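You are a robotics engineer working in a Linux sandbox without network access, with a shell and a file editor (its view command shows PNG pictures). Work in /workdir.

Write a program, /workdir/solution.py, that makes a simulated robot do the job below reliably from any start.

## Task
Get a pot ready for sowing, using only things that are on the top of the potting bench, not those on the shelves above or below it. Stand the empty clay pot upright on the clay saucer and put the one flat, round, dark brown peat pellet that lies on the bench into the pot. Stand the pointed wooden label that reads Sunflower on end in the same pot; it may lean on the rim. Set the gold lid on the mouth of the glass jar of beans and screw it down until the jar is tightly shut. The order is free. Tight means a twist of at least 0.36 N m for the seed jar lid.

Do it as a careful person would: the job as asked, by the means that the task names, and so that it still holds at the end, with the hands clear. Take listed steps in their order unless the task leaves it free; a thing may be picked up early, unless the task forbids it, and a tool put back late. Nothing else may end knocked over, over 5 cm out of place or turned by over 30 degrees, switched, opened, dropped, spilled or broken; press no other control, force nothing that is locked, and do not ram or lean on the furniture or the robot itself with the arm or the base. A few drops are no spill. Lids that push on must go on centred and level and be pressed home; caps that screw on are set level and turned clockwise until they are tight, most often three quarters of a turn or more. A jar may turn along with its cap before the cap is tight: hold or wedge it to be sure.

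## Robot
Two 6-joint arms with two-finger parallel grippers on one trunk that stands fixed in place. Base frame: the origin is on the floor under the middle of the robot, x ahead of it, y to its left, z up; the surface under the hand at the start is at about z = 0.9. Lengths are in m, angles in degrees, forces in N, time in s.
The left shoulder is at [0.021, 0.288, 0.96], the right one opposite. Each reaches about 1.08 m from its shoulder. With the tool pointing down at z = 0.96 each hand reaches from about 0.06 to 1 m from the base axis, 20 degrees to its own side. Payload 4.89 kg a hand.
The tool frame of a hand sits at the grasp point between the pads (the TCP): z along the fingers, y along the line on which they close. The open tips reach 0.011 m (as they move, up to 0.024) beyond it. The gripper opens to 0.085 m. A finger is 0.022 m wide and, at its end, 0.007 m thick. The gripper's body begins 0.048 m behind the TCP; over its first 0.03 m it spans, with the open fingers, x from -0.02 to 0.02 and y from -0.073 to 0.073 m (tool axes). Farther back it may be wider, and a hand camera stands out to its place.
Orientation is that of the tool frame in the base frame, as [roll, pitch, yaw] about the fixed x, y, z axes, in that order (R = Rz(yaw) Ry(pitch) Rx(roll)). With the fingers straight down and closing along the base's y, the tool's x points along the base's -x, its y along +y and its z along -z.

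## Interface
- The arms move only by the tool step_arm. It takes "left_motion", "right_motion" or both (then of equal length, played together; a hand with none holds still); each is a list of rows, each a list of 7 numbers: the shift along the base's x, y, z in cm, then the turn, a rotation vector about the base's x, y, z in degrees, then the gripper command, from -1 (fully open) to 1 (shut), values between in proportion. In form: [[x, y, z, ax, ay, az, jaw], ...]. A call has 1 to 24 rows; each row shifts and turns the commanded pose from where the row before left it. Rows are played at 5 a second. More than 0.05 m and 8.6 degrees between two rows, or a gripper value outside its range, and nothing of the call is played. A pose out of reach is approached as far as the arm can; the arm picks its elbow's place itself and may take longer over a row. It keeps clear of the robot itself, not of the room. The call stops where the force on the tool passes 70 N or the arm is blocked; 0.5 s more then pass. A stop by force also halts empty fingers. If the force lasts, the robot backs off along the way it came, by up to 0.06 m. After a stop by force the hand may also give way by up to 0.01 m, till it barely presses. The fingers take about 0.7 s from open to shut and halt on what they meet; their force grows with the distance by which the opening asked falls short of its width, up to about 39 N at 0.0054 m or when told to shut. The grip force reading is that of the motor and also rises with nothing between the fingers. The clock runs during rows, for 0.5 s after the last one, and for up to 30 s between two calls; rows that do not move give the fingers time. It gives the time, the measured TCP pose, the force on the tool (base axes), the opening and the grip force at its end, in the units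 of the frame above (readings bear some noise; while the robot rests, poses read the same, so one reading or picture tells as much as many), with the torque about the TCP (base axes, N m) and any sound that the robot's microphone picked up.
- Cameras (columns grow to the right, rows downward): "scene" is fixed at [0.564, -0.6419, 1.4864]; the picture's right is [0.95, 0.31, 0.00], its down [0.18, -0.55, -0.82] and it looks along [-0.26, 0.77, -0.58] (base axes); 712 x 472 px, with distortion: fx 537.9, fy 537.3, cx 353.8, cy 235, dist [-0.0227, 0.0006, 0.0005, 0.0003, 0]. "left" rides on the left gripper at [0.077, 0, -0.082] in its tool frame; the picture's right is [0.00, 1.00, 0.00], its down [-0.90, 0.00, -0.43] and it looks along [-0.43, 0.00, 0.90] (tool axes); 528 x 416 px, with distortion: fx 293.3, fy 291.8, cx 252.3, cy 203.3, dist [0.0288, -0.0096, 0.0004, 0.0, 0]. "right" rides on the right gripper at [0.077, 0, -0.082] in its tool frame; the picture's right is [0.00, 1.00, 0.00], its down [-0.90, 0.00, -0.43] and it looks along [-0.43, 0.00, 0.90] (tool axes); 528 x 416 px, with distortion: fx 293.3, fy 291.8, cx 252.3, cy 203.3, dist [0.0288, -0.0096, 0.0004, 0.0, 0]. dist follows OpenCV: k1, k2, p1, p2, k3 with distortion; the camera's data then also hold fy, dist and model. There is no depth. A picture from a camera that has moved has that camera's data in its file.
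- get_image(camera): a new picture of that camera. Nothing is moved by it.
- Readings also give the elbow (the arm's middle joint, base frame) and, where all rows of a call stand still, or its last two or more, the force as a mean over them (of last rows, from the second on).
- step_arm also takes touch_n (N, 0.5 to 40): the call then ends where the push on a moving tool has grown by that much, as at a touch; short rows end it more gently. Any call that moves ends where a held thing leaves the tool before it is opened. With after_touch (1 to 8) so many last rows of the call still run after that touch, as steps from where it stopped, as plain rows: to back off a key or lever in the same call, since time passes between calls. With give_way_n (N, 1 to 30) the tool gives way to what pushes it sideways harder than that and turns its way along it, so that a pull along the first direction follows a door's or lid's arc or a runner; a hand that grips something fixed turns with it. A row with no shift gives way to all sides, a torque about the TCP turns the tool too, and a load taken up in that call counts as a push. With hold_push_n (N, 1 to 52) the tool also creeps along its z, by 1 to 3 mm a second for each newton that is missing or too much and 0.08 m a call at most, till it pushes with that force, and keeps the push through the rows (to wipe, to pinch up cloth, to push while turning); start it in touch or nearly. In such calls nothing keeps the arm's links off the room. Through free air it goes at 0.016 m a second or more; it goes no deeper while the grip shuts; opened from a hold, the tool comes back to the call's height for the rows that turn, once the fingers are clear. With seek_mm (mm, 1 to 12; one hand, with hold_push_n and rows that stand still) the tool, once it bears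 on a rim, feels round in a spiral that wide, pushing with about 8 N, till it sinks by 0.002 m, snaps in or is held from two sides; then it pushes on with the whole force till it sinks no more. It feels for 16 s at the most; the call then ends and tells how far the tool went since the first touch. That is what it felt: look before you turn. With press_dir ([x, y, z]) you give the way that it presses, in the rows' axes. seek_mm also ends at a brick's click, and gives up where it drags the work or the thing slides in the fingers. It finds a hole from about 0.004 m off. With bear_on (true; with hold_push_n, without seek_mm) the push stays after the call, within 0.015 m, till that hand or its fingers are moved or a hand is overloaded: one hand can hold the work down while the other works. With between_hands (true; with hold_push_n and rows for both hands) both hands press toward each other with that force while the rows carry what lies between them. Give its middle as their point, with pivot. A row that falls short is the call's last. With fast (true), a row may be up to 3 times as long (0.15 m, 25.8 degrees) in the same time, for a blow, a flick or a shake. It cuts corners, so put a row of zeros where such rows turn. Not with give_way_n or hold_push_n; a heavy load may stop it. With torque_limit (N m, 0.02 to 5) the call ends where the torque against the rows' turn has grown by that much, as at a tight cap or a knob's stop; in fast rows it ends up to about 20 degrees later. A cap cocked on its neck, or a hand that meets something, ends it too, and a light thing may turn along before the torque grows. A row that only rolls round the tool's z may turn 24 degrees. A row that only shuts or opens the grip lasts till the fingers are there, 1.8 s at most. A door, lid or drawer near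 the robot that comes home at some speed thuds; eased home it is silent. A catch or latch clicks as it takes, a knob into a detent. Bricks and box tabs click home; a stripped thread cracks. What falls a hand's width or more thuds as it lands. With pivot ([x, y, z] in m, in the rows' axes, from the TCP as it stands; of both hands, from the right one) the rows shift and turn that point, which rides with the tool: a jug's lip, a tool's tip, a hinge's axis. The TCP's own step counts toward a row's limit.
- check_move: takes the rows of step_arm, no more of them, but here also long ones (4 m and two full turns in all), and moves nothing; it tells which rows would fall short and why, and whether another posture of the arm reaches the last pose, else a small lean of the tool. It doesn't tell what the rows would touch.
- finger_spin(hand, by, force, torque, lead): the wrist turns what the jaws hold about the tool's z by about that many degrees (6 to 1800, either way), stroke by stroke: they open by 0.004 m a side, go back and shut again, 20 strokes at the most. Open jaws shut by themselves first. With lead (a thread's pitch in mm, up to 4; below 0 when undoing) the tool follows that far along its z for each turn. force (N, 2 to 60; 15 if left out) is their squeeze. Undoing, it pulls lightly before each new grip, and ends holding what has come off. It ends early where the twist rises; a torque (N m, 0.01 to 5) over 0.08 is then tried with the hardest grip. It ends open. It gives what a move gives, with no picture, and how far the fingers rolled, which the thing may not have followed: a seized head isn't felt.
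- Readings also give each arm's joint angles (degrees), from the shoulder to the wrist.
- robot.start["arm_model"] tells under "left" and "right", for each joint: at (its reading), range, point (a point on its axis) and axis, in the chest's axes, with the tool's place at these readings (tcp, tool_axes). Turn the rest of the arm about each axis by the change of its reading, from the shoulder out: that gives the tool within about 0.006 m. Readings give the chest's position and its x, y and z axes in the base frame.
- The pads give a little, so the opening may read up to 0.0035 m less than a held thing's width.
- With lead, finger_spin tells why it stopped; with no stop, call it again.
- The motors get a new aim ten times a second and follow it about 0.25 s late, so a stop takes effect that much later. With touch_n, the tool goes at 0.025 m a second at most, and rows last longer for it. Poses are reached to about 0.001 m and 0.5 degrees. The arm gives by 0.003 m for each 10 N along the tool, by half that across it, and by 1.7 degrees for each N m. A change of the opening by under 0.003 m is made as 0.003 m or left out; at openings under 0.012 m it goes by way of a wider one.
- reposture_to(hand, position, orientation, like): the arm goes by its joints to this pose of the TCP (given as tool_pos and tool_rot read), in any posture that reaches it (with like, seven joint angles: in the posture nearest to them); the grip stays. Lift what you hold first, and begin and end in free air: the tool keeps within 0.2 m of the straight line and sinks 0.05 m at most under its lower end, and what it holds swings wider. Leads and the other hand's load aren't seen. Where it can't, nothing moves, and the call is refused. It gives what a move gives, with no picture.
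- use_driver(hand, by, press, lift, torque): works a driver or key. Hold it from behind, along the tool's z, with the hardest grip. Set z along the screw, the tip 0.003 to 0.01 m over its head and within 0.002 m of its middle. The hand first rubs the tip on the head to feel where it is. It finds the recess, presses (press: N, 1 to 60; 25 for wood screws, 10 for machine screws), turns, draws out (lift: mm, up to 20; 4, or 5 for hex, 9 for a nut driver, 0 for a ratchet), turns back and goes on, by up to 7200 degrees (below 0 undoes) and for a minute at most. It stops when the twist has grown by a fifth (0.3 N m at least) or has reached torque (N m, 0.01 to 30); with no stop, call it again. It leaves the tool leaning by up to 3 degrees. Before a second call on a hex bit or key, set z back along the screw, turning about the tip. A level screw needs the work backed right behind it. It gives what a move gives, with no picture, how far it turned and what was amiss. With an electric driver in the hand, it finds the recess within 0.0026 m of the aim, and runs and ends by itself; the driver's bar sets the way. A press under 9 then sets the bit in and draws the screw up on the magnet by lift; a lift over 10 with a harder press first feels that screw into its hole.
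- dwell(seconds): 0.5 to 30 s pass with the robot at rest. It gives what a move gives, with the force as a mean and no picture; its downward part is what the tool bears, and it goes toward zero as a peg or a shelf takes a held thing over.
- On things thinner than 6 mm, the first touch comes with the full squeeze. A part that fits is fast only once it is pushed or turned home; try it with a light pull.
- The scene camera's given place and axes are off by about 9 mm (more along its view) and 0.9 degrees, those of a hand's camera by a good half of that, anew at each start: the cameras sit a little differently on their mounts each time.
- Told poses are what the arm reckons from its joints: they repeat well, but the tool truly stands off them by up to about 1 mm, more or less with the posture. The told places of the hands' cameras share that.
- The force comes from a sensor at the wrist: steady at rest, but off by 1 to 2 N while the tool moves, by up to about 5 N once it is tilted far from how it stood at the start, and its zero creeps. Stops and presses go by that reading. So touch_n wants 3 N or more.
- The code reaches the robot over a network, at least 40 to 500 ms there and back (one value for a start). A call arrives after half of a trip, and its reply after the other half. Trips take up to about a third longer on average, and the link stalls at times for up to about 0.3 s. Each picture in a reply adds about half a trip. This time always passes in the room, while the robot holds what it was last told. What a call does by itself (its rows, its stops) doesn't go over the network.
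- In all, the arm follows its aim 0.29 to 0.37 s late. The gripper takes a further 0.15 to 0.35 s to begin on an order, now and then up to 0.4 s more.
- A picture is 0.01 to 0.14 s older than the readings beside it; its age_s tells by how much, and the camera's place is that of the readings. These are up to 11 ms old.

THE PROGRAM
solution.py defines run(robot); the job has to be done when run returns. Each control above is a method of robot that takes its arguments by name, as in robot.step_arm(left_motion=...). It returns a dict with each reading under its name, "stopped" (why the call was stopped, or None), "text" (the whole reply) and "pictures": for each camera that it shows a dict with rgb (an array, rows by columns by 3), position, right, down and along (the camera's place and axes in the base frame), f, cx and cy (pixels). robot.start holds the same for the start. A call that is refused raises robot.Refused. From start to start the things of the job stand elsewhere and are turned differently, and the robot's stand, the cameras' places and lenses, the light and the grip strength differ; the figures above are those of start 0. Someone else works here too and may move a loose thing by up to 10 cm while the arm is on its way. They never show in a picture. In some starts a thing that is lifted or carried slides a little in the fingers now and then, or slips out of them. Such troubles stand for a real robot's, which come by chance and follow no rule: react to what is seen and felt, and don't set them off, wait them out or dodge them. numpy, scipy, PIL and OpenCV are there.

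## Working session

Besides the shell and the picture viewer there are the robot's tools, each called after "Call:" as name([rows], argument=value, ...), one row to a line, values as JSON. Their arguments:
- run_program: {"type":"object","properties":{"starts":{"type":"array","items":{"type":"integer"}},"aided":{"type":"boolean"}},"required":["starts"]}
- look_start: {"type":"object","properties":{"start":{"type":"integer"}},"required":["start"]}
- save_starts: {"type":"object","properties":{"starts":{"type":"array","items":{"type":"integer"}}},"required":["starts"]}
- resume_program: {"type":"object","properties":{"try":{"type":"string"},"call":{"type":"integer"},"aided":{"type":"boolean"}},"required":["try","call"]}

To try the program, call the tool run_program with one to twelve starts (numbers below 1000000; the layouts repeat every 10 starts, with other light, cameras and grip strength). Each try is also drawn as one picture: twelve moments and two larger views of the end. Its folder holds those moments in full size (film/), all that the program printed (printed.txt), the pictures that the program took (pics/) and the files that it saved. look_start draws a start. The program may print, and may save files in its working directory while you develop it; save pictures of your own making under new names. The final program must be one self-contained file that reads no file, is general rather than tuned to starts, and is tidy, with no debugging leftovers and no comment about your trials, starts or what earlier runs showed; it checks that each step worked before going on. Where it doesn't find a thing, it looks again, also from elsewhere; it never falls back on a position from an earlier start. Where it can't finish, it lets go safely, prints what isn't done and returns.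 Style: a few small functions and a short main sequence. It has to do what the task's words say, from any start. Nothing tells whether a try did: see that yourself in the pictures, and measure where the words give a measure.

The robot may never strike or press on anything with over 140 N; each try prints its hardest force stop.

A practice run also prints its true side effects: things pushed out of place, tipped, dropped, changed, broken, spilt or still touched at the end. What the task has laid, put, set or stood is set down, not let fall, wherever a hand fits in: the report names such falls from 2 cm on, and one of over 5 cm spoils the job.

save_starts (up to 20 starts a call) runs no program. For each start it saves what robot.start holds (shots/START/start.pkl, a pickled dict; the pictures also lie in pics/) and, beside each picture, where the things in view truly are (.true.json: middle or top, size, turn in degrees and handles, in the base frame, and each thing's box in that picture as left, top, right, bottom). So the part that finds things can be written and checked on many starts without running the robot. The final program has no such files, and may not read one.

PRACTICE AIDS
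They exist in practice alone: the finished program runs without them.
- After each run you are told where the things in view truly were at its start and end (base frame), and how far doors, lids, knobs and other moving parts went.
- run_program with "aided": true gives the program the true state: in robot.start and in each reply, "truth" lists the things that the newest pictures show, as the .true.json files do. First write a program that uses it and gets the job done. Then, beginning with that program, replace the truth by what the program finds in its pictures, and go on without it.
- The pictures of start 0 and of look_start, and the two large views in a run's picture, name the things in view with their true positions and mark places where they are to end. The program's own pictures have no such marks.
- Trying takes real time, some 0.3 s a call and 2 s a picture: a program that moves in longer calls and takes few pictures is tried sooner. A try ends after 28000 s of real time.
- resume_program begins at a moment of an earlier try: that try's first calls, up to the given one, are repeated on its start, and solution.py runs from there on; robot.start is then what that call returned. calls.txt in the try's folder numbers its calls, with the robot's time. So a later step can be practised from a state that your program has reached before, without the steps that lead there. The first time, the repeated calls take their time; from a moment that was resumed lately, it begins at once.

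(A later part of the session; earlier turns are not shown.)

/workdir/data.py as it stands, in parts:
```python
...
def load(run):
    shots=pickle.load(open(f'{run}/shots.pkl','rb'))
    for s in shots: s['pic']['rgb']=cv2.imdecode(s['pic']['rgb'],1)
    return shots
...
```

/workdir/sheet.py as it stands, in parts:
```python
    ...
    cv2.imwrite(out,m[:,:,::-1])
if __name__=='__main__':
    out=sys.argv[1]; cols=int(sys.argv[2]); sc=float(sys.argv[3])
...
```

```bash
cd /workdir && cat src/40_handle.py src/45_pot.py src/50_jar.py src/90_main.py exp/debug.py build.sh
```

```text
# ---------------------------------------------------------------- taking and leaving

def grasps_of(name, place):
    """Poses at which the fingers lie round a thing; a label is taken by its edges, with its point towards the camera."""
    point = place[:3] + GRIPS[name].height * UP
    if name == "label":
        return poses_at(point - LABEL_GRIP * heading(place[3]), place[3] + 180 + np.arange(-14, 15, 2))
    return poses_at(point, YAWS)


def grasp_costs(room, hand, name, **conditions):
    grasps = grasps_of(name, room.places[name])
    ways = np.stack([grasps, at_height(grasps, (grasps[0, 2] + HOVER) / 2), at_height(grasps, HOVER)])
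    costs = room.risk(hand, ways, ignore=(name, *RESTS_ON.get(name, ()), *conditions.pop("ignore", ())), opening=GRIPS[name].opening, **conditions).max(0)
    return grasps, costs + (name == "label") * np.abs(wrap(grasps[:, 3] - room.places[name][3] - 180)) / 25


def better_hand(room, name):
    """The hand that has more room to take a thing and to bring it to the saucer."""
    over = poses_at(at_height(room.places["saucer"], HOVER), YAWS)
    hands = (room.right, room.left)
    costs = [grasp_costs(room, hand, name, ignore=("arm",))[1].min() + room.risk(hand, over, ignore=("arm",)).min() + 0.5 * (hand is room.left) for hand in hands]
    hand = hands[room.choose(np.array(costs), f"take the {name}")]
    room.park(room.other(hand))
    return hand


def close_on(room, hand, name):
    """Shut the fingers round a thing, which they must then feel."""
    grip = GRIPS[name]
    hand.grip(grip.narrowest - 0.005)
    hand.holds, hand.load, hand.origin = name, np.array(grip.balls), hand.pose
    room.places.pop(name, None)
    check_hold(hand)


def check_hold(hand):
    if not hand.grips():
        raise Setback(f"the {hand.holds} is not in the hand")


def reach_for(room, hand, name):
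    """Bring the open fingers round a thing, looking at it again on the way down."""
    hand.grip(OPEN)
    locate(room, hand, name)
    locate(room, hand, name, z=min(room.places[name][2] + GRIPS[name].height + 0.04, HOVER))
    grasps, costs = grasp_costs(room, hand, name)
    grasp = grasps[room.choose(costs + awkwardness(room, hand, grasps, name), f"take the {name}")]
    hand.grip(GRIPS[name].opening)
    room.go(hand, shifted(grasp, 0.028 * UP), exact=True)
    if name == "label":                    # so thin that the fingertips have to brush the bench
        hand.glide(shifted(grasp, 0.005 * UP))
        hand.feel(shifted(grasp, -0.004 * UP), 0.001)
    elif hand.feel(grasp, 0.004):
        raise Setback(f"the fingers met something on their way to the {name}")


def lift(hand, height):
    hand.glide(shifted(hand.pose, height * UP), 0.008)
    check_hold(hand)


def release(room, hand, place, opening):
    hand.grip(opening)
    room.places[hand.holds] = np.array(place, float)
    hand.holds, hand.load = None, np.zeros((0, 4))


def withdraw(hand):
    """Back the empty fingers out of whatever they are round or in."""
    pose = hand.pose
    if pose[4] > 20:
        hand.move(shifted(pose, -0.07 * heading(pose[3]) + 0.004 * UP), 0.015)
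    elif pose[2] < HOVER - 0.002:
        hand.move(at_height(pose, HOVER), 0.015)
    hand.grip(OPEN)


def let_go(room, hand):
    """After a setback: put back what the hand still holds, and leave it open and clear."""
    if hand.holds and hand.grips():
        with suppress(Setback):
            if hand.pose[4] < 20 and hand.pose[2] < HOVER:
                hand.move(at_height(hand.pose, HOVER if gap(hand.pose, hand.origin) > 0.01 else hand.pose[2]), 0.008)
            room.go(hand, shifted(hand.origin, 0.022 * UP), ignore=RESTS_ON.get(hand.holds, ()))
        if hand.grips():
            hand.feel(at_height(hand.pose, hand.origin[2] - 0.005), 0.004)
    if hand.holds:
        release(room, hand, [*hand.pose[:2], BENCH, hand.pose[3] + 180], GRIPS[hand.holds].opening)
    elif hand.width > hand.asked_width + 0.002:
        hand.grip(min(hand.width + 0.02, OPEN))
    withdraw(hand)


# ---------------------------------------------------------------- the pot

def square_grip(room, hand):
    """The pot grips like a hexagon: turn the fingers round it until they lie on two opposite flats."""
    for side in (1, -2, 0):
        close_on(room, hand, "pot")
        width = hand.width + 0.002
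        if width < 0.0715 or not side:
            return
        pose = hand.pose
        release(room, hand, [*pose[:2], pose[2] - GRIPS["pot"].height, 0.0], OPEN)
        if side == 1:
            off_flat = np.copysign(30 - np.degrees(np.arccos(min(width / 0.08, 1.0))), hand.middle_yaw(pose) - pose[3])
        hand.glide(pose + [0, 0, 0, side * off_flat, 0])


def see_pot(room, hand):
    """Check that the pot stands in the middle of the saucer. Returns the view straight down into the pot."""
    guess = room.places["saucer"]
    room.settled -= {"pot"}
    top = locate(room, hand, "pot", ahead=CAMERA_BACK)
    poses = poses_at(at_height(top.place, HOVER + 0.01), YAWS, ahead=-0.02)
    for _ in range(3):
        k = room.choose(room.risk(hand, poses, ignore=("label",)) + awkwardness(room, hand, poses, "pot"), "look at the saucer")
        room.go(hand, poses[k], ignore=("label",))
        view = look(hand)
        view.hide(body("pot", top.place))
        saucer = Sighting(view, "saucer", guess)
        if saucer.fit > 0.6 and saucer.seen > 0.2 and gap(saucer.place, top.place) < 0.011:
            room.places["saucer"] = saucer.place
            room.settled |= {"pot", "saucer"}
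            return top
        poses = poses[np.abs(wrap(poses[:, 3] - poses[k, 3])) > 45]
    raise Setback("the pot does not stand in the middle of the saucer")


def stand_pot(room):
    hand = better_hand(room, "pot")
    reach_for(room, hand, "pot")
    square_grip(room, hand)
    lift(hand, 0.028)
    over = poses_at(at_height(room.places["saucer"], hand.pose[2]), YAWS)
    yaws = YAWS[room.risk(hand, over, ignore=("saucer",)) < 5]
    room.settled -= {"saucer"}
    saucer = locate(room, hand, "saucer", z=hand.pose[2], ahead=0.04, yaws=yaws if len(yaws) else YAWS).place
    room.settled |= {"saucer"}
    goal = np.r_[saucer[:2], POT_FOOT + GRIPS["pot"].height, hand.pose[3:]]
    room.go(hand, at_height(goal, hand.pose[2]), ignore=("saucer",), exact=True)
    touched = hand.feel(shifted(goal, -0.008 * UP))
    check_hold(hand)
    if not touched:
        raise Setback("the pot did not come to rest")
    room.pot_corner = hand.pose[3] + 30
    release(room, hand, [*hand.pose[:2], POT_FOOT, 0.0], OPEN)
    withdraw(hand)
    see_pot(room, hand)


def inside(top, z, radius):
    """Redness and brightness on a level disc in the pot, from a sighting straight down into it."""
    points = at_height(top.place[:3], z) + np.linspace(0.2, 1, 8)[:, None, None] * radius * heading(YAWS)
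    return top.view.sample(top.view.red, points), top.view.sample(top.view.light, points)


def drop_pellet(room):
    hand = better_hand(room, "pellet")
    reach_for(room, hand, "pellet")
    close_on(room, hand, "pellet")
    lift(hand, 0.02)
    pot = locate(room, hand, "pot", yaws=room.pot_corner + np.arange(0, 360, 60)).place
    if gap(pot, room.places["saucer"]) > 0.012:
        room.settled -= {"pot"}
        raise Setback("the pot is no longer on the saucer")
    goal = np.r_[pot[:2], POT_FLOOR + GRIPS["pellet"].height + 0.001, hand.pose[3:]]
    hand.glide(at_height(goal, HOVER), exact=True)
    hand.feel(goal, 0.004, 3.0)
    check_hold(hand)
    if hand.pose[2] > HOVER - 0.022:
        raise Setback("the pellet does not go into the pot")
    hand.glide(shifted(hand.pose, 0.002 * UP))
    release(room, hand, [*pot[:2], POT_FLOOR, 0.0], hand.width + 0.006)
    withdraw(hand)
    top = see_pot(room, hand)
    room.settled |= {"pellet"}


def stand_label(room):
    hand = better_hand(room, "label")
    pot = see_pot(room, hand).place
    reach_for(room, hand, "label")
    close_on(room, hand, "label")
    lift(hand, 0.02)
    ends = poses_at(at_height(pot, POT_FLOOR + top_of("pellet")), YAWS, LABEL_TILT, 0.008)
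    ends[:, :3] -= tool_axes(ends) @ LABEL_TIP
    ways = np.stack([ends, shifted_all(ends, 0.075 * UP), shifted_all(ends, -0.07 * heading(YAWS))])
    costs = room.risk(hand, ways, ignore=("pot", "saucer", "pellet")).max(0) + (wrap(YAWS - hand.middle_yaw(pot)) / 200)**2
    end = ends[room.choose(costs, "stand the label in the pot")]
    room.go(hand, shifted(end, 0.078 * UP), exact=True)
    hand.feel(shifted(end, -0.004 * UP), 0.004, 3.0)
    if hand.pose[2] > end[2] + 0.02:
        check_hold(hand)
        raise Setback("the label does not go into the pot")
    release(room, hand, [*pot[:2], POT_FLOOR + top_of("pellet"), end[3]], 0.04)
    withdraw(hand)
    top = see_pot(room, hand)
    room.settled |= {"label"}


def shifted_all(poses, offsets):
    poses = np.array(poses, float)
    poses[..., :3] += offsets
    return poses


# ---------------------------------------------------------------- the jar

def plan_screwing(room):
    """The hand that turns the lid, its yaw at the start of each stroke, and the other hand's pose round the jar."""
    jar, plans = room.places["jar"], []
    turns = np.stack([poses_at(at_height(jar, z), YAWS) for z in (SEATED_Z, HOVER)])
    holds = np.vstack([poses_at(at_height(jar, HOLD_Z), YAWS, tilt, -0.008) for tilt in (52, 58, 66)])
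    ways = np.stack([shifted_all(holds, -back * heading(holds[:, 3])) for back in (0.0, 0.035, 0.07)])
    for turner in (room.left, room.right):
        holder = room.other(turner)
        costs = room.risk(holder, ways, ignore=("arm", "jar"), opening=OPEN).max(0) + 0.3 * (turner is room.right)
        costs += (wrap(holds[:, 3] - holder.middle_yaw(jar)) / 250)**2
        for k in np.argsort(costs)[:30]:
            risks = room.risk(turner, turns, ignore=("jar", "lid"), opening=0.066, other_pose=holds[k]).max(0)
            strokes = np.max([np.roll(risks, back) for back in range(STROKE // 10 + 1)], axis=0)
            fetching = grasp_costs(room, turner, "lid", other_pose=holds[k])[1].min()
            plans.append((costs[k] + strokes.min() + fetching, turner, YAWS[strokes.argmin()], holds[k]))
    return plans[room.choose(np.array([plan[0] for plan in plans]), "hold the jar")][1:]


def hold_jar(room, hand, hold):
    room.go(hand, shifted(hold, -0.07 * heading(hold[3])))
    if hand.feel(hold, 0.005, 5.0):
        raise Setback("the fingers met something on their way round the jar")
    hand.glide(hold, exact=True)
    if not 0.054 < hand.grip(0.048) < 0.063:
        raise Setback("the jar is not in the hand")


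def seat_lid(room, hand, seat):
    """Lower the lid over the jar's mouth, feeling round for it if the lid comes to lie on the rim."""
    room.go(hand, at_height(seat, HOVER), exact=True)
    hand.feel(shifted(seat, -0.005 * UP), 0.001)
    if hand.pose[2] > SEATED_Z + 0.003 and hand.grips():
        hand.play(np.zeros((5, 6)), hold_push_n=8, seek_mm=5)
    check_hold(hand)
    if abs(hand.pose[2] - SEATED_Z) > 0.003:
        raise Setback("the lid does not sit on the jar")
    release(room, hand, [*hand.pose[:2], SEATED_Z - GRIPS["lid"].height, 0.0], 0.068)


def screw_down(hand, start):
    """Turn the lid clockwise, stroke by stroke, until it resists with the twist that counts as tight."""
    turned = 0.0
    for _ in range(10):
        hand.glide(shifted(start, -turned / 360 * PITCH * UP), exact=True)
        rest = hand.read("ft_torque")[2]
        hand.grip(0.0)
        twist, left = 0.0, float(STROKE)
        while left > 0 and twist < TIGHT:
            step = min(left, 7.0 if twist < 0.2 else 2.0)
            hand.play([[0, 0, -step / 360 * PITCH, 0, 0, -step], np.zeros(6), np.zeros(6)])
            twist, left, turned = hand.read("ft_torque")[2] - rest, left - step, turned + step
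        hand.grip(0.068)
        if twist >= TIGHT:
            return turned
    raise Setback("the lid does not take hold on the jar")


def shut_jar(room):
    turner = plan_screwing(room)[0]
    holder = room.other(turner)
    room.park(holder)
    locate(room, turner, "jar", ahead=CAMERA_BACK)
    turner, yaw, hold = plan_screwing(room)
    holder = room.other(turner)
    room.go(turner, np.r_[room.places["lid"][:2], HOVER + 0.05, 0, 0])
    hold_jar(room, holder, hold)
    room.settled |= {"jar"}
    jar = locate(room, turner, "jar", ahead=CAMERA_BACK).place
    reach_for(room, turner, "lid")
    close_on(room, turner, "lid")
    lift(turner, 0.02)
    seat_lid(room, turner, np.r_[jar[:2], SEATED_Z, yaw, 0.0])
    screw_down(turner, np.r_[turner.pose[:2], SEATED_Z, yaw, 0.0])
    withdraw(turner)
    holder.grip(OPEN)
    withdraw(holder)
    room.settled |= {"lid"}


# ---------------------------------------------------------------- the job

# The thing that each step puts in its place, the step, what else it needs, and what has to be in place before it.
STEPS = (
    ("lid", shut_jar, ("jar",), ()),
    ("pot", stand_pot, ("saucer",), ()),
    ("pellet", drop_pellet, (), ("pot",)),
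    ("label", stand_label, (), ("pot",)),
)


def attempt(room, step, names):
    """Do one step: find what it needs first, and leave both hands empty and clear if it goes wrong."""
    try:
        missing = [name for name in (names if room.mapped else THINGS) if name not in room.places]
        if missing:
            search(room, missing)
        for name in names:
            if name not in room.places:
                raise Setback(f"the {name} was not found")
        for hand, targets in ((room.right, ("label", "saucer", "pellet")), (room.left, ("lid", "saucer", "pellet"))):
            if not hand.calibrated:
                calibrate(room, hand, targets)
        step(room)
    except Setback as setback:
        print(f"Setback: {setback}")
        room.setbacks += 1
        for hand in sorted((room.left, room.right), key=lambda hand: hand.pose[4]):
            let_go(room, hand)


def run(robot):
    room = Room(robot)
    for name, step, needs, after in STEPS * 3:
        for _ in range(2):
            if name not in room.settled and room.settled.issuperset(after):
                attempt(room, step, (name, *needs))
    for hand in (room.left, room.right):
        with suppress(Setback):
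            room.park(hand)
    undone = [name for name, *_ in STEPS if name not in room.settled]
    print(f"Not in place: {', '.join(undone)}." if undone else "Done.")


# ---- development only
import pickle, time, traceback
_N = {'clay pot': 'pot', 'clay saucer': 'saucer', 'peat pellet': 'pellet', 'plant label': 'label', 'seed jar': 'jar', 'seed jar lid': 'lid'}
_T, _LOG, _SHOTS, _ST = {}, [], [], {'n': 0, 'depth': 0, 'room': None}
np.set_printoptions(precision=4, suppress=True, linewidth=220)
def _log(*a): _LOG.append('  ' * _ST['depth'] + ' '.join(str(v) for v in a))
def _truth(r):
    for t in r.get('truth', []):
        if t['name'] in _N and 0.8 < t['centre'][2] < 1.3 and abs(t['centre'][1]) < 0.65:
            n = _N[t['name']]; new = (*t['centre'][:2], t['foot_top_z'][0], t['yaw'], t['tilt'])
            if n in _T and new != _T[n]: _log('   *', n, new)
            _T[n] = new
class _Proxy:
    def __init__(s, robot): s.r, s.start, s.Refused = robot, robot.start, robot.Refused; _truth(robot.start)
    def step_arm(s, **k):
        r = s.r.step_arm(**k); _ST['n'] += 1
        side = 'left' if 'left_motion' in k else 'right'; rows = k[side + '_motion']
        extra = [l[:150] for l in r['text'].split('\n') if 'heard' in l or 'since the first' in l or 'short' in l]
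        h = Hand(s, side); h.reply = r
        _log(f"#{_ST['n']} t{r['t']:.0f} {side[0]} n{len(rows)}", {a: b for a, b in k.items() if 'motion' not in a} or '', h.pose[:3], h.pose[3:].round(1), 'w', r[side + '_grip_width'], 'F', r[side + '_contact_force'], 'Tz', r[side + '_ft_torque'][2], (r['stopped'] or '')[:130], *extra)
        _truth(r); return r
    def get_image(s, **k):
        r = s.r.get_image(**k); _ST['n'] += 1; _log(f"#{_ST['n']} image {len(_SHOTS)}"); _truth(r)
        h = getattr(_ST['room'], k['camera']); p = dict(r['pictures'][h.side]); p['rgb'] = cv2.imencode('.png', p['rgb'])[1]
        _SHOTS.append(dict(side=h.side, pos=h.read('tool_pos'), rot=h.read('tool_rot'), width=h.width, load=h.load, mount=h.mount, pic=p, truth=dict(_T), places=dict(_ST['room'].places), tag=_ST.get('tag')))
        return r
def _trace(name):
    f = globals()[name]
    def g(*a, **k):
        _log('>', name, *[v for v in a if isinstance(v, (str, tuple, list))]); _ST['depth'] += 1; old = _ST.get('tag'); _ST['tag'] = name + ':' + ','.join(v for v in a if isinstance(v, str))
        try:
            out = f(*a, **k)
            if isinstance(out, Sighting):
                t = _T.get(out.name)
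                _log('= seen', out.name, out.place, f'fit {out.fit:.2f} seen {out.seen:.2f}', 'err', None if t is None else (1000 * (out.place[:2] - t[:2])).round(1))
            elif name in ('screw_down', 'plan_screwing'): _log('=', out)
            elif name == 'search': _log('=', a[0].places)
            elif name == 'calibrate': _log('=', a[1].mount)
            return out
        except Setback as e:
            _log('! Setback', e); raise
        finally: _ST['depth'] -= 1; _ST['tag'] = old
    globals()[name] = g
for _n in 'search notice locate calibrate reach_for close_on release let_go square_grip see_pot stand_pot drop_pellet stand_label plan_screwing hold_jar seat_lid screw_down shut_jar'.split():
    if _n in globals(): _trace(_n)
STEPS = tuple((s[0], globals()[[n for n in ('shut_jar', 'stand_pot', 'drop_pellet', 'stand_label') if n == s[1].__name__][0]], *s[2:]) for s in STEPS)
_init = Room.__init__
def _init2(s, robot): _init(s, robot); _ST['room'] = s
Room.__init__ = _init2
_run = run
def run(robot):
    t0 = time.time()
    try: _run(_Proxy(robot))
    except Exception: print(traceback.format_exc()[-900:])
    finally:
        open('log.txt', 'w').write('\n'.join(_LOG)); pickle.dump(_SHOTS, open('shots.pkl', 'wb'))
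        print('calls', _ST['n'], 'pics', len(_SHOTS), 'real', round(time.time() - t0), 'cpu', round(time.process_time()))
#!/bin/sh
cd /workdir
cat src/*.py "$@" > solution.py
python3 -c "import ast,sys; ast.parse(open('solution.py').read())" && python3 -m pyflakes solution.py 2>/dev/null; wc -l solution.py
```

```bash
cd /workdir && grep -n "" runs/008_start0/log.txt | cut -c1-200 | awk 'NR>40' | grep -v "^[0-9]*: *#" | head -90; cat runs/008_start0/printed.txt | head -30
```

```text
41:  > notice label
42:    = seen label [ 0.3968 -0.195   0.9    89.5391] fit 1.00 seen 1.00 err [-4.2  7. ]
43:  = [-0.0067 -0.0011  0.0053 -0.0141 -0.0037  0.0089]
44:> calibrate ('lid', 'saucer', 'pellet')
50:  > notice lid
51:    = seen lid [0.4449 0.2534 0.9    0.    ] fit 0.97 seen 1.00 err [-5.1  3.4]
54:  > notice lid
55:    = seen lid [0.4454 0.2539 0.9    0.    ] fit 1.00 seen 1.00 err [-4.6  3.9]
58:  > notice lid
59:    = seen lid [0.4529 0.2536 0.9    0.    ] fit 0.95 seen 1.00 err [2.9 3.6]
64:  > notice lid
65:    = seen lid [0.4477 0.2444 0.9    0.    ] fit 0.99 seen 1.00 err [-2.3 -5.6]
68:  > notice lid
69:    = seen lid [0.4441 0.2486 0.9    0.    ] fit 0.95 seen 1.00 err [-5.9 -1.4]
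70:  = [-0.0043  0.003   0.0007  0.006  -0.0048 -0.0156]
71:> shut_jar
72:  > plan_screwing
73:    = (<<run_path>.Hand object at 0x7f752c555d30>, np.float64(10.0), array([  0.535 ,   0.0877,   0.955 , -20.    ,  58.    ]))
74:  > locate jar
77:    > notice jar
78:      = seen jar [0.5455 0.0815 0.9    0.    ] fit 0.97 seen 0.63 err [-1.5 -0.5]
81:    > notice jar
82:      = seen jar [0.5459 0.0814 0.9    0.    ] fit 1.00 seen 0.65 err [-1.1 -0.6]
83:    = seen jar [0.5459 0.0814 0.9    0.    ] fit 1.00 seen 0.65 err [-1.1 -0.6]
84:  > plan_screwing
85:    = (<<run_path>.Hand object at 0x7f752c555d30>, np.float64(10.0), array([  0.5383,   0.0841,   0.955 , -20.    ,  58.    ]))
87:  > hold_jar
94:       * jar (0.547, 0.081, 0.9, -62.0, 0)
95:  > locate jar
97:       * jar (0.546, 0.081, 0.9, -62.0, 0)
99:    > notice jar
102:    > notice jar
105:    > notice jar
108:    > notice jar
111:    > notice jar
114:    > notice jar
117:    > notice jar
118:    ! Setback the jar is not to be seen
119:  ! Setback the jar is not to be seen
120:> let_go
122:> let_go
126:> search ['jar']
136:  = {'pellet': array([0.4525, 0.0398, 0.9   , 0.    ]), 'lid': array([0.4441, 0.2486, 0.9   , 0.    ]), 'saucer': array([ 0.5878, -0.0565,  0.9   ,  0.    ]), 'pot': array([ 0.3582, -0.0519,  0.9 
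137:> shut_jar
138:  > plan_screwing
139:    = (<<run_path>.Hand object at 0x7f752c555d30>, np.float64(10.0), array([  0.54  ,   0.0852,   0.955 , -20.    ,  58.    ]))
140:  > locate jar
143:    > notice jar
144:      = seen jar [0.5454 0.0819 0.9    0.    ] fit 1.00 seen 0.61 err [-0.6  0.9]
145:    = seen jar [0.5454 0.0819 0.9    0.    ] fit 1.00 seen 0.61 err [-0.6  0.9]
146:  > plan_screwing
147:    = (<<run_path>.Hand object at 0x7f752c555d30>, np.float64(10.0), array([  0.5379,   0.0846,   0.955 , -20.    ,  58.    ]))
149:  > hold_jar
154:  > locate jar
156:       * jar (0.547, 0.081, 0.9, -62.0, 0)
158:    > notice jar
160:       * jar (0.546, 0.082, 0.9, -62.0, 0)
162:    > notice jar
165:    > notice jar
168:    > notice jar
171:    > notice jar
174:    > notice jar
177:    > notice jar
178:    ! Setback the jar is not to be seen
179:  ! Setback the jar is not to be seen
180:> let_go
182:> let_go
186:> stand_pot
188:  > reach_for pot
190:    > locate pot
195:      > notice pot
196:        = seen pot [ 0.3549 -0.0587  0.9     0.    ] fit 1.00 seen 1.00 err [-0.1  0.3]
197:      = seen pot [ 0.3549 -0.0587  0.9     0.    ] fit 1.00 seen 1.00 err [-0.1  0.3]
198:    > locate pot
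201:      > notice pot
202:        = seen pot [ 0.355  -0.0588  0.9     0.    ] fit 1.00 seen 1.00 err [-0.   0.2]
203:      = seen pot [ 0.355  -0.0588  0.9     0.    ] fit 1.00 seen 1.00 err [-0.   0.2]
207:  > square_grip
208:    > close_on pot
210:    > release [np.float64(0.3547), np.float64(-0.0587), np.float64(0.9003000000000001), 0.0]
213:    > close_on pot
215:         * pot (0.355, -0.059, 0.9, -99.0, 0)
216:    > release [np.float64(0.3547), np.float64(-0.0586), np.float64(0.9011), 0.0]
219:    > close_on pot
221:         * pot (0.355, -0.059, 0.9, -101.0, 0)
223:     * pot (0.355, -0.06, 0.926, -101.0, 0)
224:  > locate saucer
226:       * pot (0.615, -0.088, 0.926, -104.0, 0)
228:    > notice saucer
229:      = seen saucer [ 0.583  -0.0628  0.9     0.    ] fit 1.00 seen 0.70 err [-0.   0.2]
Setback: the jar is not to be seen
Setback: the jar is not to be seen
Setback: the pot is not to be seen
Traceback (most recent call last):
  File "solution.py", line 1139, in run
    try: _run(_Proxy(robot))
         ~~~~^^^^^^^^^^^^^^^
  File "solution.py", line 1079, in run
    attempt(room, step, (name, *needs))
    ~~~~~~~^^^^^^^^^^^^^^^^^^^^^^^^^^^^
  File "solution.py", line 1066, in attempt
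    step(room)
    ~~~~^^^^^^
  File "solution.py", line 1118, in g
    out = f(*a, **k)
  File "solution.py", line 917, in drop_pellet
    pot = locate(room, hand, "pot", yaws=room.pot_corner + np.arange(0, 360, 60)).place
          ~~~~~~^^^^^^^^^^^^^^^^^^^^^^^^^^^^^^^^^^^^^^^^^^^^^^^^^^^^^^^^^^^^^^^^^
  File "solution.py", line 1118, in g
    out = f(*a, **k)
  File "solution.py", line 713, in locate
    place = room.places[name]
            ~~~~~~~~~~~^^^^^^
KeyError: 'pot'

calls 188 pics 55 real 476 cpu 23
```

```bash
cd /workdir && n=$(grep -n "#189 " runs/008_start1/log.txt | cut -d: -f1); tail -n +$((n-6)) runs/008_start1/log.txt | cut -c1-190 | head -120; cat data.py
```

```text
         * pot (0.341, -0.204, 0.9, -41.0, 0)
    > release [np.float64(0.34), np.float64(-0.2033), np.float64(0.9006000000000001), 0.0]
      #187 t276 r n1  [ 0.3399 -0.2039  0.9654] [80.  0.] w 0.0851 F [0.9, 0.5, 0.3] Tz 0.03 
         * pot (0.34, -0.204, 0.9, -41.0, 0)
    #188 t277 r n1  [ 0.3402 -0.203   0.9668] [76.6 -0.7] w 0.0851 F [0.3, 0.4, 0.7] Tz 0.02 
    > close_on pot
      #189 t279 r n1  [ 0.3402 -0.203   0.967 ] [76.6 -0.7] w 0.0696 F [0.5, 0.4, 1.8] Tz 0.01 
         * pot (0.341, -0.204, 0.9, -42.0, 0)
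    > release [np.float64(0.3402), np.float64(-0.203), np.float64(0.901), 0.0]
      #190 t280 r n1  [ 0.3402 -0.203   0.967 ] [76.6 -0.7] w 0.0848 F [0.5, 0.3, 0.7] Tz 0.0 
    #191 t281 r n2  [ 0.3401 -0.203   0.967 ] [83.6 -0.7] w 0.0848 F [0.5, 0.4, 0.5] Tz 0.03 
    > close_on pot
      #192 t282 r n1  [ 0.3402 -0.2031  0.9674] [83.6 -0.7] w 0.0696 F [1.4, 0.3, 1.8] Tz 0.03 
         * pot (0.341, -0.204, 0.9, -38.0, 0)
  #193 t284 r n4  [ 0.3398 -0.2033  0.9947] [83.6 -0.7] w 0.0696 F [0.3, 0.1, -1.7] Tz -0.01 
     * pot (0.34, -0.204, 0.927, -38.0, 0)
  > locate saucer
    #194 t287 r n8  [ 0.5181 -0.1723  0.983 ] [69.   0.1] w 0.0696 F [0.3, 0.0, -1.5] Tz 0.01 
       * pot (0.519, -0.172, 0.915, -52.0, 1)
    #195 t289 r n9  [0.6431 0.0009 0.9992] [64.6 -1. ] w 0.0696 F [0.7, -0.5, -1.3] Tz 0.01 
       * pot (0.643, 0.001, 0.931, -57.0, 0)
    #196 t291 r n5  [0.6823 0.0943 0.9941] [79.6  0.3] w 0.0696 F [0.4, -0.3, -0.9] Tz 0.04 
       * pot (0.683, 0.094, 0.926, -42.0, 1)
    #197 image 26
       * pot (0.683, 0.095, 0.925, -42.0, 1)
    > notice saucer
      = seen saucer [0.6774 0.0505 0.9    0.    ] fit 1.00 seen 0.74 err [-0.6 -0.5]
    = seen saucer [0.6774 0.0505 0.9    0.    ] fit 1.00 seen 0.74 err [-0.6 -0.5]
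  #198 t292 r n2  [0.6778 0.0509 0.9945] [79.6  0.3] w 0.0696 F [0.7, 0.8, -1.7] Tz -0.02 
     * pot (0.678, 0.051, 0.926, -42.0, 1)
  #199 t293 r n1  [0.6774 0.0499 0.9943] [80.1  0.2] w 0.0696 F [0.6, 0.4, -1.4] Tz 0.01 
     * pot (0.678, 0.05, 0.926, -41.0, 1)
  #200 t294 r n1  [0.6778 0.0512 0.9941] [79.4  0.3] w 0.0696 F [1.2, 0.0, -1.2] Tz 0.02 
     * pot (0.678, 0.052, 0.925, -42.0, 1)
  #201 t297 r n16 {'touch_n': 4.0} [0.6778 0.051  0.9731] [79.4  0.3] w 0.0696 F [0.2, 0.5, 1.5] Tz 0.04 stopped in row 14 (right hand): the force on the tool changed by as much as was asked
     * pot (0.678, 0.051, 0.905, -42.0, 1)
  > release [np.float64(0.6778), np.float64(0.051), 0.905, 0.0]
    #202 t298 r n1  [0.6778 0.051  0.9731] [79.4  0.3] w 0.0851 F [0.4, 0.9, 1.0] Tz 0.04 
       * pot (0.678, 0.051, 0.905, -40.0, 0)
       * saucer (0.678, 0.051, 0.9, -107.0, 0)
  #203 t300 r n4  [0.6775 0.0507 1.0212] [79.4  0.2] w 0.0851 F [1.4, 0.5, 0.2] Tz 0.02 
  #204 t301 r n1  [0.6776 0.0507 1.0212] [79.4  0.2] w 0.0851 F [1.3, 0.7, 0.3] Tz 0.02 
  > see_pot
    > locate pot
      #205 t302 r n2  [0.6911 0.1264 1.0222] [79.9  0.1] w 0.0851 F [0.4, -0.2, 0.3] Tz 0.01 
      #206 image 27
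      > notice pot
        = seen pot [0.6771 0.0521 0.905  0.    ] fit 1.00 seen 0.66 err [-0.9  1.1]
      = seen pot [0.6771 0.0521 0.905  0.    ] fit 1.00 seen 0.66 err [-0.9  1.1]
    #207 t303 r n3  [0.6738 0.0328 1.0324] [79.9  0.2] w 0.0851 F [1.0, 0.8, -0.1] Tz 0.02 
    #208 image 28
    = seen pot [0.6771 0.0521 0.905  0.    ] fit 1.00 seen 0.66 err [-0.9  1.1]
> drop_pellet
  > reach_for pellet
    #209 t304 r n1  [0.6738 0.0329 1.0325] [79.9  0.1] w 0.0851 F [1.0, 0.6, 0.3] Tz 0.02 
    > locate pellet
      #210 t306 r n3  [ 0.6024 -0.06    1.0221] [80.4 -0. ] w 0.0851 F [0.6, 0.0, 0.3] Tz 0.01 
      #211 image 29
      > notice pellet
        = seen pellet [ 0.601 -0.061  0.9    0.   ] fit 0.86 seen 1.00 err [-0. -1.]
      = seen pellet [ 0.601 -0.061  0.9    0.   ] fit 0.86 seen 1.00 err [-0. -1.]
    > locate pellet
      #212 t308 r n2  [ 0.6011 -0.0615  0.9648] [79.9  0.1] w 0.0851 F [0.4, 0.9, 0.7] Tz 0.02 
      #213 image 30
      > notice pellet
        = seen pellet [ 0.6015 -0.0615  0.9     0.    ] fit 0.88 seen 1.00 err [ 0.5 -1.5]
      = seen pellet [ 0.6015 -0.0615  0.9     0.    ] fit 0.88 seen 1.00 err [ 0.5 -1.5]
    #214 t310 r n1  [ 0.6012 -0.0615  0.9649] [79.9  0.1] w 0.0604 F [0.5, 0.7, 0.8] Tz 0.01 
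    #215 t311 r n1  [ 0.601  -0.0614  0.9523] [79.9 -0.5] w 0.0604 F [0.6, 0.6, 0.2] Tz 0.04 
    #216 t312 r n1  [ 0.6021 -0.0619  0.9526] [79.9  0.1] w 0.0604 F [0.0, 0.2, 0.0] Tz 0.03 
    #217 t313 r n1  [ 0.601  -0.0615  0.9524] [79.9  0.1] w 0.0604 F [0.5, -0.1, 0.7] Tz 0.02 
    #218 t315 r n7 {'touch_n': 4.0} [ 0.6016 -0.0618  0.9245] [79.9  0. ] w 0.0604 F [0.7, 0.6, 0.6] Tz 0.03 
  > close_on pellet
    #219 t316 r n1  [ 0.6016 -0.0618  0.9246] [80.4 -0. ] w 0.0399 F [0.8, 1.0, 1.5] Tz 0.02 
       * pellet (0.603, -0.06, 0.9, -12.0, 0)
  #220 t318 r n3  [ 0.6017 -0.0617  0.944 ] [80.4  0.1] w 0.0399 F [0.7, 0.8, -0.4] Tz 0.0 
     * pellet (0.602, -0.06, 0.92, -12.0, 1)
  > locate pot
    #221 t320 r n7  [ 0.5949 -0.0165  0.9946] [35.3 -0.2] w 0.0399 F [1.4, 0.0, -0.7] Tz 0.01 
       * pellet (0.596, -0.016, 0.97, -58.0, 0)
    #222 t321 r n2  [0.6126 0.0151 1.0272] [41.7  0.2] w 0.0399 F [0.6, 0.0, 0.3] Tz 0.02 
       * pellet (0.614, 0.017, 1.003, -51.0, 0)
    #223 t324 r n10  [0.6767 0.0524 1.0227] [109.5   0.2] w 0.0399 F [-0.4, -0.3, 0.4] Tz 0.01 
       * pellet (0.677, 0.054, 0.998, 17.0, 0)
    #224 image 31
    > notice pot
    #225 t327 r n11  [0.6567 0.052  1.0221] [179.9   0. ] w 0.0399 F [0.2, 0.0, -0.3] Tz 0.01 
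       * pellet (0.656, 0.052, 0.998, 87.0, 0)
    #226 image 32
       * pellet (0.656, 0.052, 0.997, 87.0, 0)
    > notice pot
    #227 t332 r n20  [0.6926 0.0642 1.0219] [40.  -0.2] w 0.0399 F [0.8, 0.6, -0.1] Tz 0.01 
       * pellet (0.694, 0.065, 0.997, -53.0, 1)
    #228 image 33
    > notice pot
    #229 t335 r n10  [0.6946 0.0418 1.0215] [-29.8  -0.1] w 0.0399 F [0.6, 0.7, -0.1] Tz 0.02 
       * pellet (0.696, 0.042, 0.997, -123.0, 1)
    #230 image 34
    > notice pot
    #231 t338 r n11  [0.6741 0.0321 1.0219] [-100.1    0.1] w 0.0399 F [0.8, 0.6, 0.5] Tz -0.01 
       * pellet (0.674, 0.031, 0.997, 167.0, 0)
    #232 image 35
    > notice pot
    #233 t339 r n2  [0.6701 0.0338 1.0219] [-110.     0.2] w 0.0399 F [0.7, 0.0, 0.4] Tz 0.0 
       * pellet (0.67, 0.033, 0.997, 157.0, 1)
    #234 image 36
    > notice pot
    #235 t342 r n10  [0.6919 0.0384 1.0213] [-40.2   0.1] w 0.0399 F [0.7, 0.1, 0.6] Tz 0.02 
       * pellet (0.693, 0.038, 0.997, -133.0, 0)
    #236 image 37
    > notice pot
    ! Setback the pot is not to be seen
  ! Setback the pot is not to be seen
> let_go
  #237 t343 l n1  [0.3394 0.3997 1.1611] [ 0.1 -0.1] w 0.0851 F [0.0, -0.9, -0.2] Tz 0.0 
> let_go
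  #238 t344 r n1  [0.6917 0.0385 1.0225] [-40.4   0.1] w 0.0399 F [0.6, 0.1, 0.9] Tz 0.01 
     * pellet (0.693, 0.038, 0.998, -133.0, 0)
  #239 t348 r n18  [ 0.6016 -0.0623  0.9471] [80.8  0. ] w 0.0399 F [0.2, 0.8, -0.1] Tz 0.0 
     * pot (0.643, 0.031, 0.891, -27.0, 70)
import pickle, glob, cv2, numpy as np, types, sys
src=''.join(open(f).read() for f in sorted(glob.glob('/workdir/src/*.py')))
S=types.ModuleType('S'); exec(compile(src,'src','exec'),S.__dict__)
class FakeRobot: start={}
def load(run):
    shots=pickle.load(open(f'{run}/shots.pkl','rb'))
    for s in shots: s['pic']['rgb']=cv2.imdecode(s['pic']['rgb'],1)
    return shots
def hands(): return {k:S.Hand(FakeRobot,k) for k in ('left','right')}
def view(s,H):
    h=H[s['side']]; h.reply={f"{h.side}_tool_pos":s['pos'],f"{h.side}_tool_rot":s['rot'],f"{h.side}_grip_width":s['width']}
    h.load=s.get('load',np.zeros((0,4)))
    return S.View(s['pic'],h)
RUNS=sorted(glob.glob('/workdir/runs/007_*'),key=lambda r:int(r.split('start')[1]))

def zoom(v,centre,half=90,scale=3,img=None):
    p=v.project(np.array(centre)).astype(int)
    im=cv2.copyMakeBorder(v.picture['rgb'] if img is None else img,300,300,300,300,cv2.BORDER_CONSTANT)
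    o=p-half
    im=cv2.resize(im[o[1]+300:o[1]+300+2*half,o[0]+300:o[0]+300+2*half],None,fx=scale,fy=scale,interpolation=cv2.INTER_CUBIC)
    def dot(pts,col,r=1):
        for q in pts: cv2.circle(im,tuple(int(round(u)) for u in (q-o+.5)*scale-.5),r,col,-1)
    return im,dot
def grey(m,lo=-.3,hi=1.3): return np.repeat(np.clip((m-lo)/(hi-lo)*255,0,255).astype(np.uint8)[...,None],3,-1)

def fake_room(r,C=None):
    C=C or pickle.load(open('/workdir/clutter.pkl','rb'))
    room=S.Room(FakeRobot); room.clutter,pl=C[r]; room.places={k:np.array(v) for k,v in pl.items()}
    for h in (room.left,room.right): put(h,[0.34,0.4*h.sign,1.16,0,0])
    return room
def put(h,pose,w=0.085):
    from scipy.spatial.transform import Rotation
    pose=np.array(pose,float)
    h.reply={f"{h.side}_tool_pos":pose[:3],f"{h.side}_tool_rot":Rotation.from_matrix(S.tool_axes(pose)).as_euler('xyz',degrees=True),f"{h.side}_grip_width":w}
```

```bash
cd /workdir && cat > t11.py <<'E'
from data import *
import sys
def sheet(run, idx, out, cols=3, scale=1.0):
    shots=load(run); ims=[]
    for i in idx:
        im=shots[i]['pic']['rgb'].copy()
        cv2.putText(im,f"{i} {shots[i]['side'][0]} {shots[i]['tag']}",(5,15),0,0.5,(255,255,0),1)
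        ims.append(cv2.resize(im,None,fx=scale,fy=scale,interpolation=cv2.INTER_AREA))
    while len(ims)%cols: ims.append(np.zeros_like(ims[0]))
    cv2.imwrite(out,np.vstack([np.hstack(ims[i:i+cols]) for i in range(0,len(ims),cols)])[...,::-1])
if __name__=='__main__':
    sheet(sys.argv[1],[int(v) for v in sys.argv[3].split(',')],sys.argv[2],int(sys.argv[4]) if len(sys.argv)>4 else 3, float(sys.argv[5]) if len(sys.argv)>5 else 1.0)
E
python3 t11.py runs/008_start1 view/a.png 27,28,31,32,33,34; sed -n 74,104p runs/008_start0/log.txt | cut -c1-170; python3 t11.py runs/008_start0 view/b.png 18,19,20,21,22,23
```

```text
  > locate jar
    #45 t87 l n5  [0.6013 0.1354 1.0217] [39.8  0. ] w 0.0851 F [0.0, 0.0, -0.2] Tz 0.0 
    #46 image 18
    > notice jar
      = seen jar [0.5455 0.0815 0.9    0.    ] fit 0.97 seen 0.63 err [-1.5 -0.5]
    #47 t88 l n1  [0.604  0.131  1.0223] [40.4  0. ] w 0.0851 F [0.1, 0.4, 0.6] Tz 0.0 
    #48 image 19
    > notice jar
      = seen jar [0.5459 0.0814 0.9    0.    ] fit 1.00 seen 0.65 err [-1.1 -0.6]
    = seen jar [0.5459 0.0814 0.9    0.    ] fit 1.00 seen 0.65 err [-1.1 -0.6]
  > plan_screwing
    = (<<run_path>.Hand object at 0x7f752c555d30>, np.float64(10.0), array([  0.5383,   0.0841,   0.955 , -20.    ,  58.    ]))
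  #49 t92 l n6  [0.4454 0.2475 1.0722] [-0.1 -0.1] w 0.0851 F [0.4, -0.1, 0.6] Tz 0.01 
  > hold_jar
    #50 t96 r n13  [0.4725 0.1068 0.9564] [-20.1  57.7] w 0.0851 F [0.1, 1.1, -1.2] Tz -0.29 
    #51 t100 r n14 {'touch_n': 5.0} [0.5387 0.085  0.9544] [-20.1  58.1] w 0.0851 F [0.2, 0.6, -2.0] Tz -0.25 
    #52 t101 r n1  [0.538  0.0838 0.9552] [-20.   58.1] w 0.0851 F [-0.2, 0.6, -1.8] Tz -0.23 
    #53 t102 r n1  [0.538  0.0838 0.9553] [-20.   58.1] w 0.0851 F [-0.1, 0.5, -2.0] Tz -0.21 
    #54 t103 r n1  [0.5391 0.0839 0.9544] [-19.5  57.7] w 0.0851 F [-0.1, 0.9, -1.9] Tz -0.25 
    #55 t105 r n1  [0.539  0.0839 0.9545] [-19.5  57.7] w 0.0599 F [-0.3, 0.7, -1.5] Tz -0.23 
       * jar (0.547, 0.081, 0.9, -62.0, 0)
  > locate jar
    #56 t108 l n6  [0.6226 0.0824 1.0213] [-0.1  0.3] w 0.0851 F [0.6, -0.4, 0.2] Tz 0.01 
       * jar (0.546, 0.081, 0.9, -62.0, 0)
    #57 image 20
    > notice jar
    #58 t110 l n1  [0.6227 0.0815 1.0224] [ 0.3 -0. ] w 0.0851 F [0.2, 0.2, 0.0] Tz 0.0 
    #59 image 21
    > notice jar
    #60 t112 l n1  [0.6224 0.0834 1.0225] [-0.1 -0.3] w 0.0851 F [0.5, -0.8, -0.2] Tz 0.0 
    #61 image 22
```

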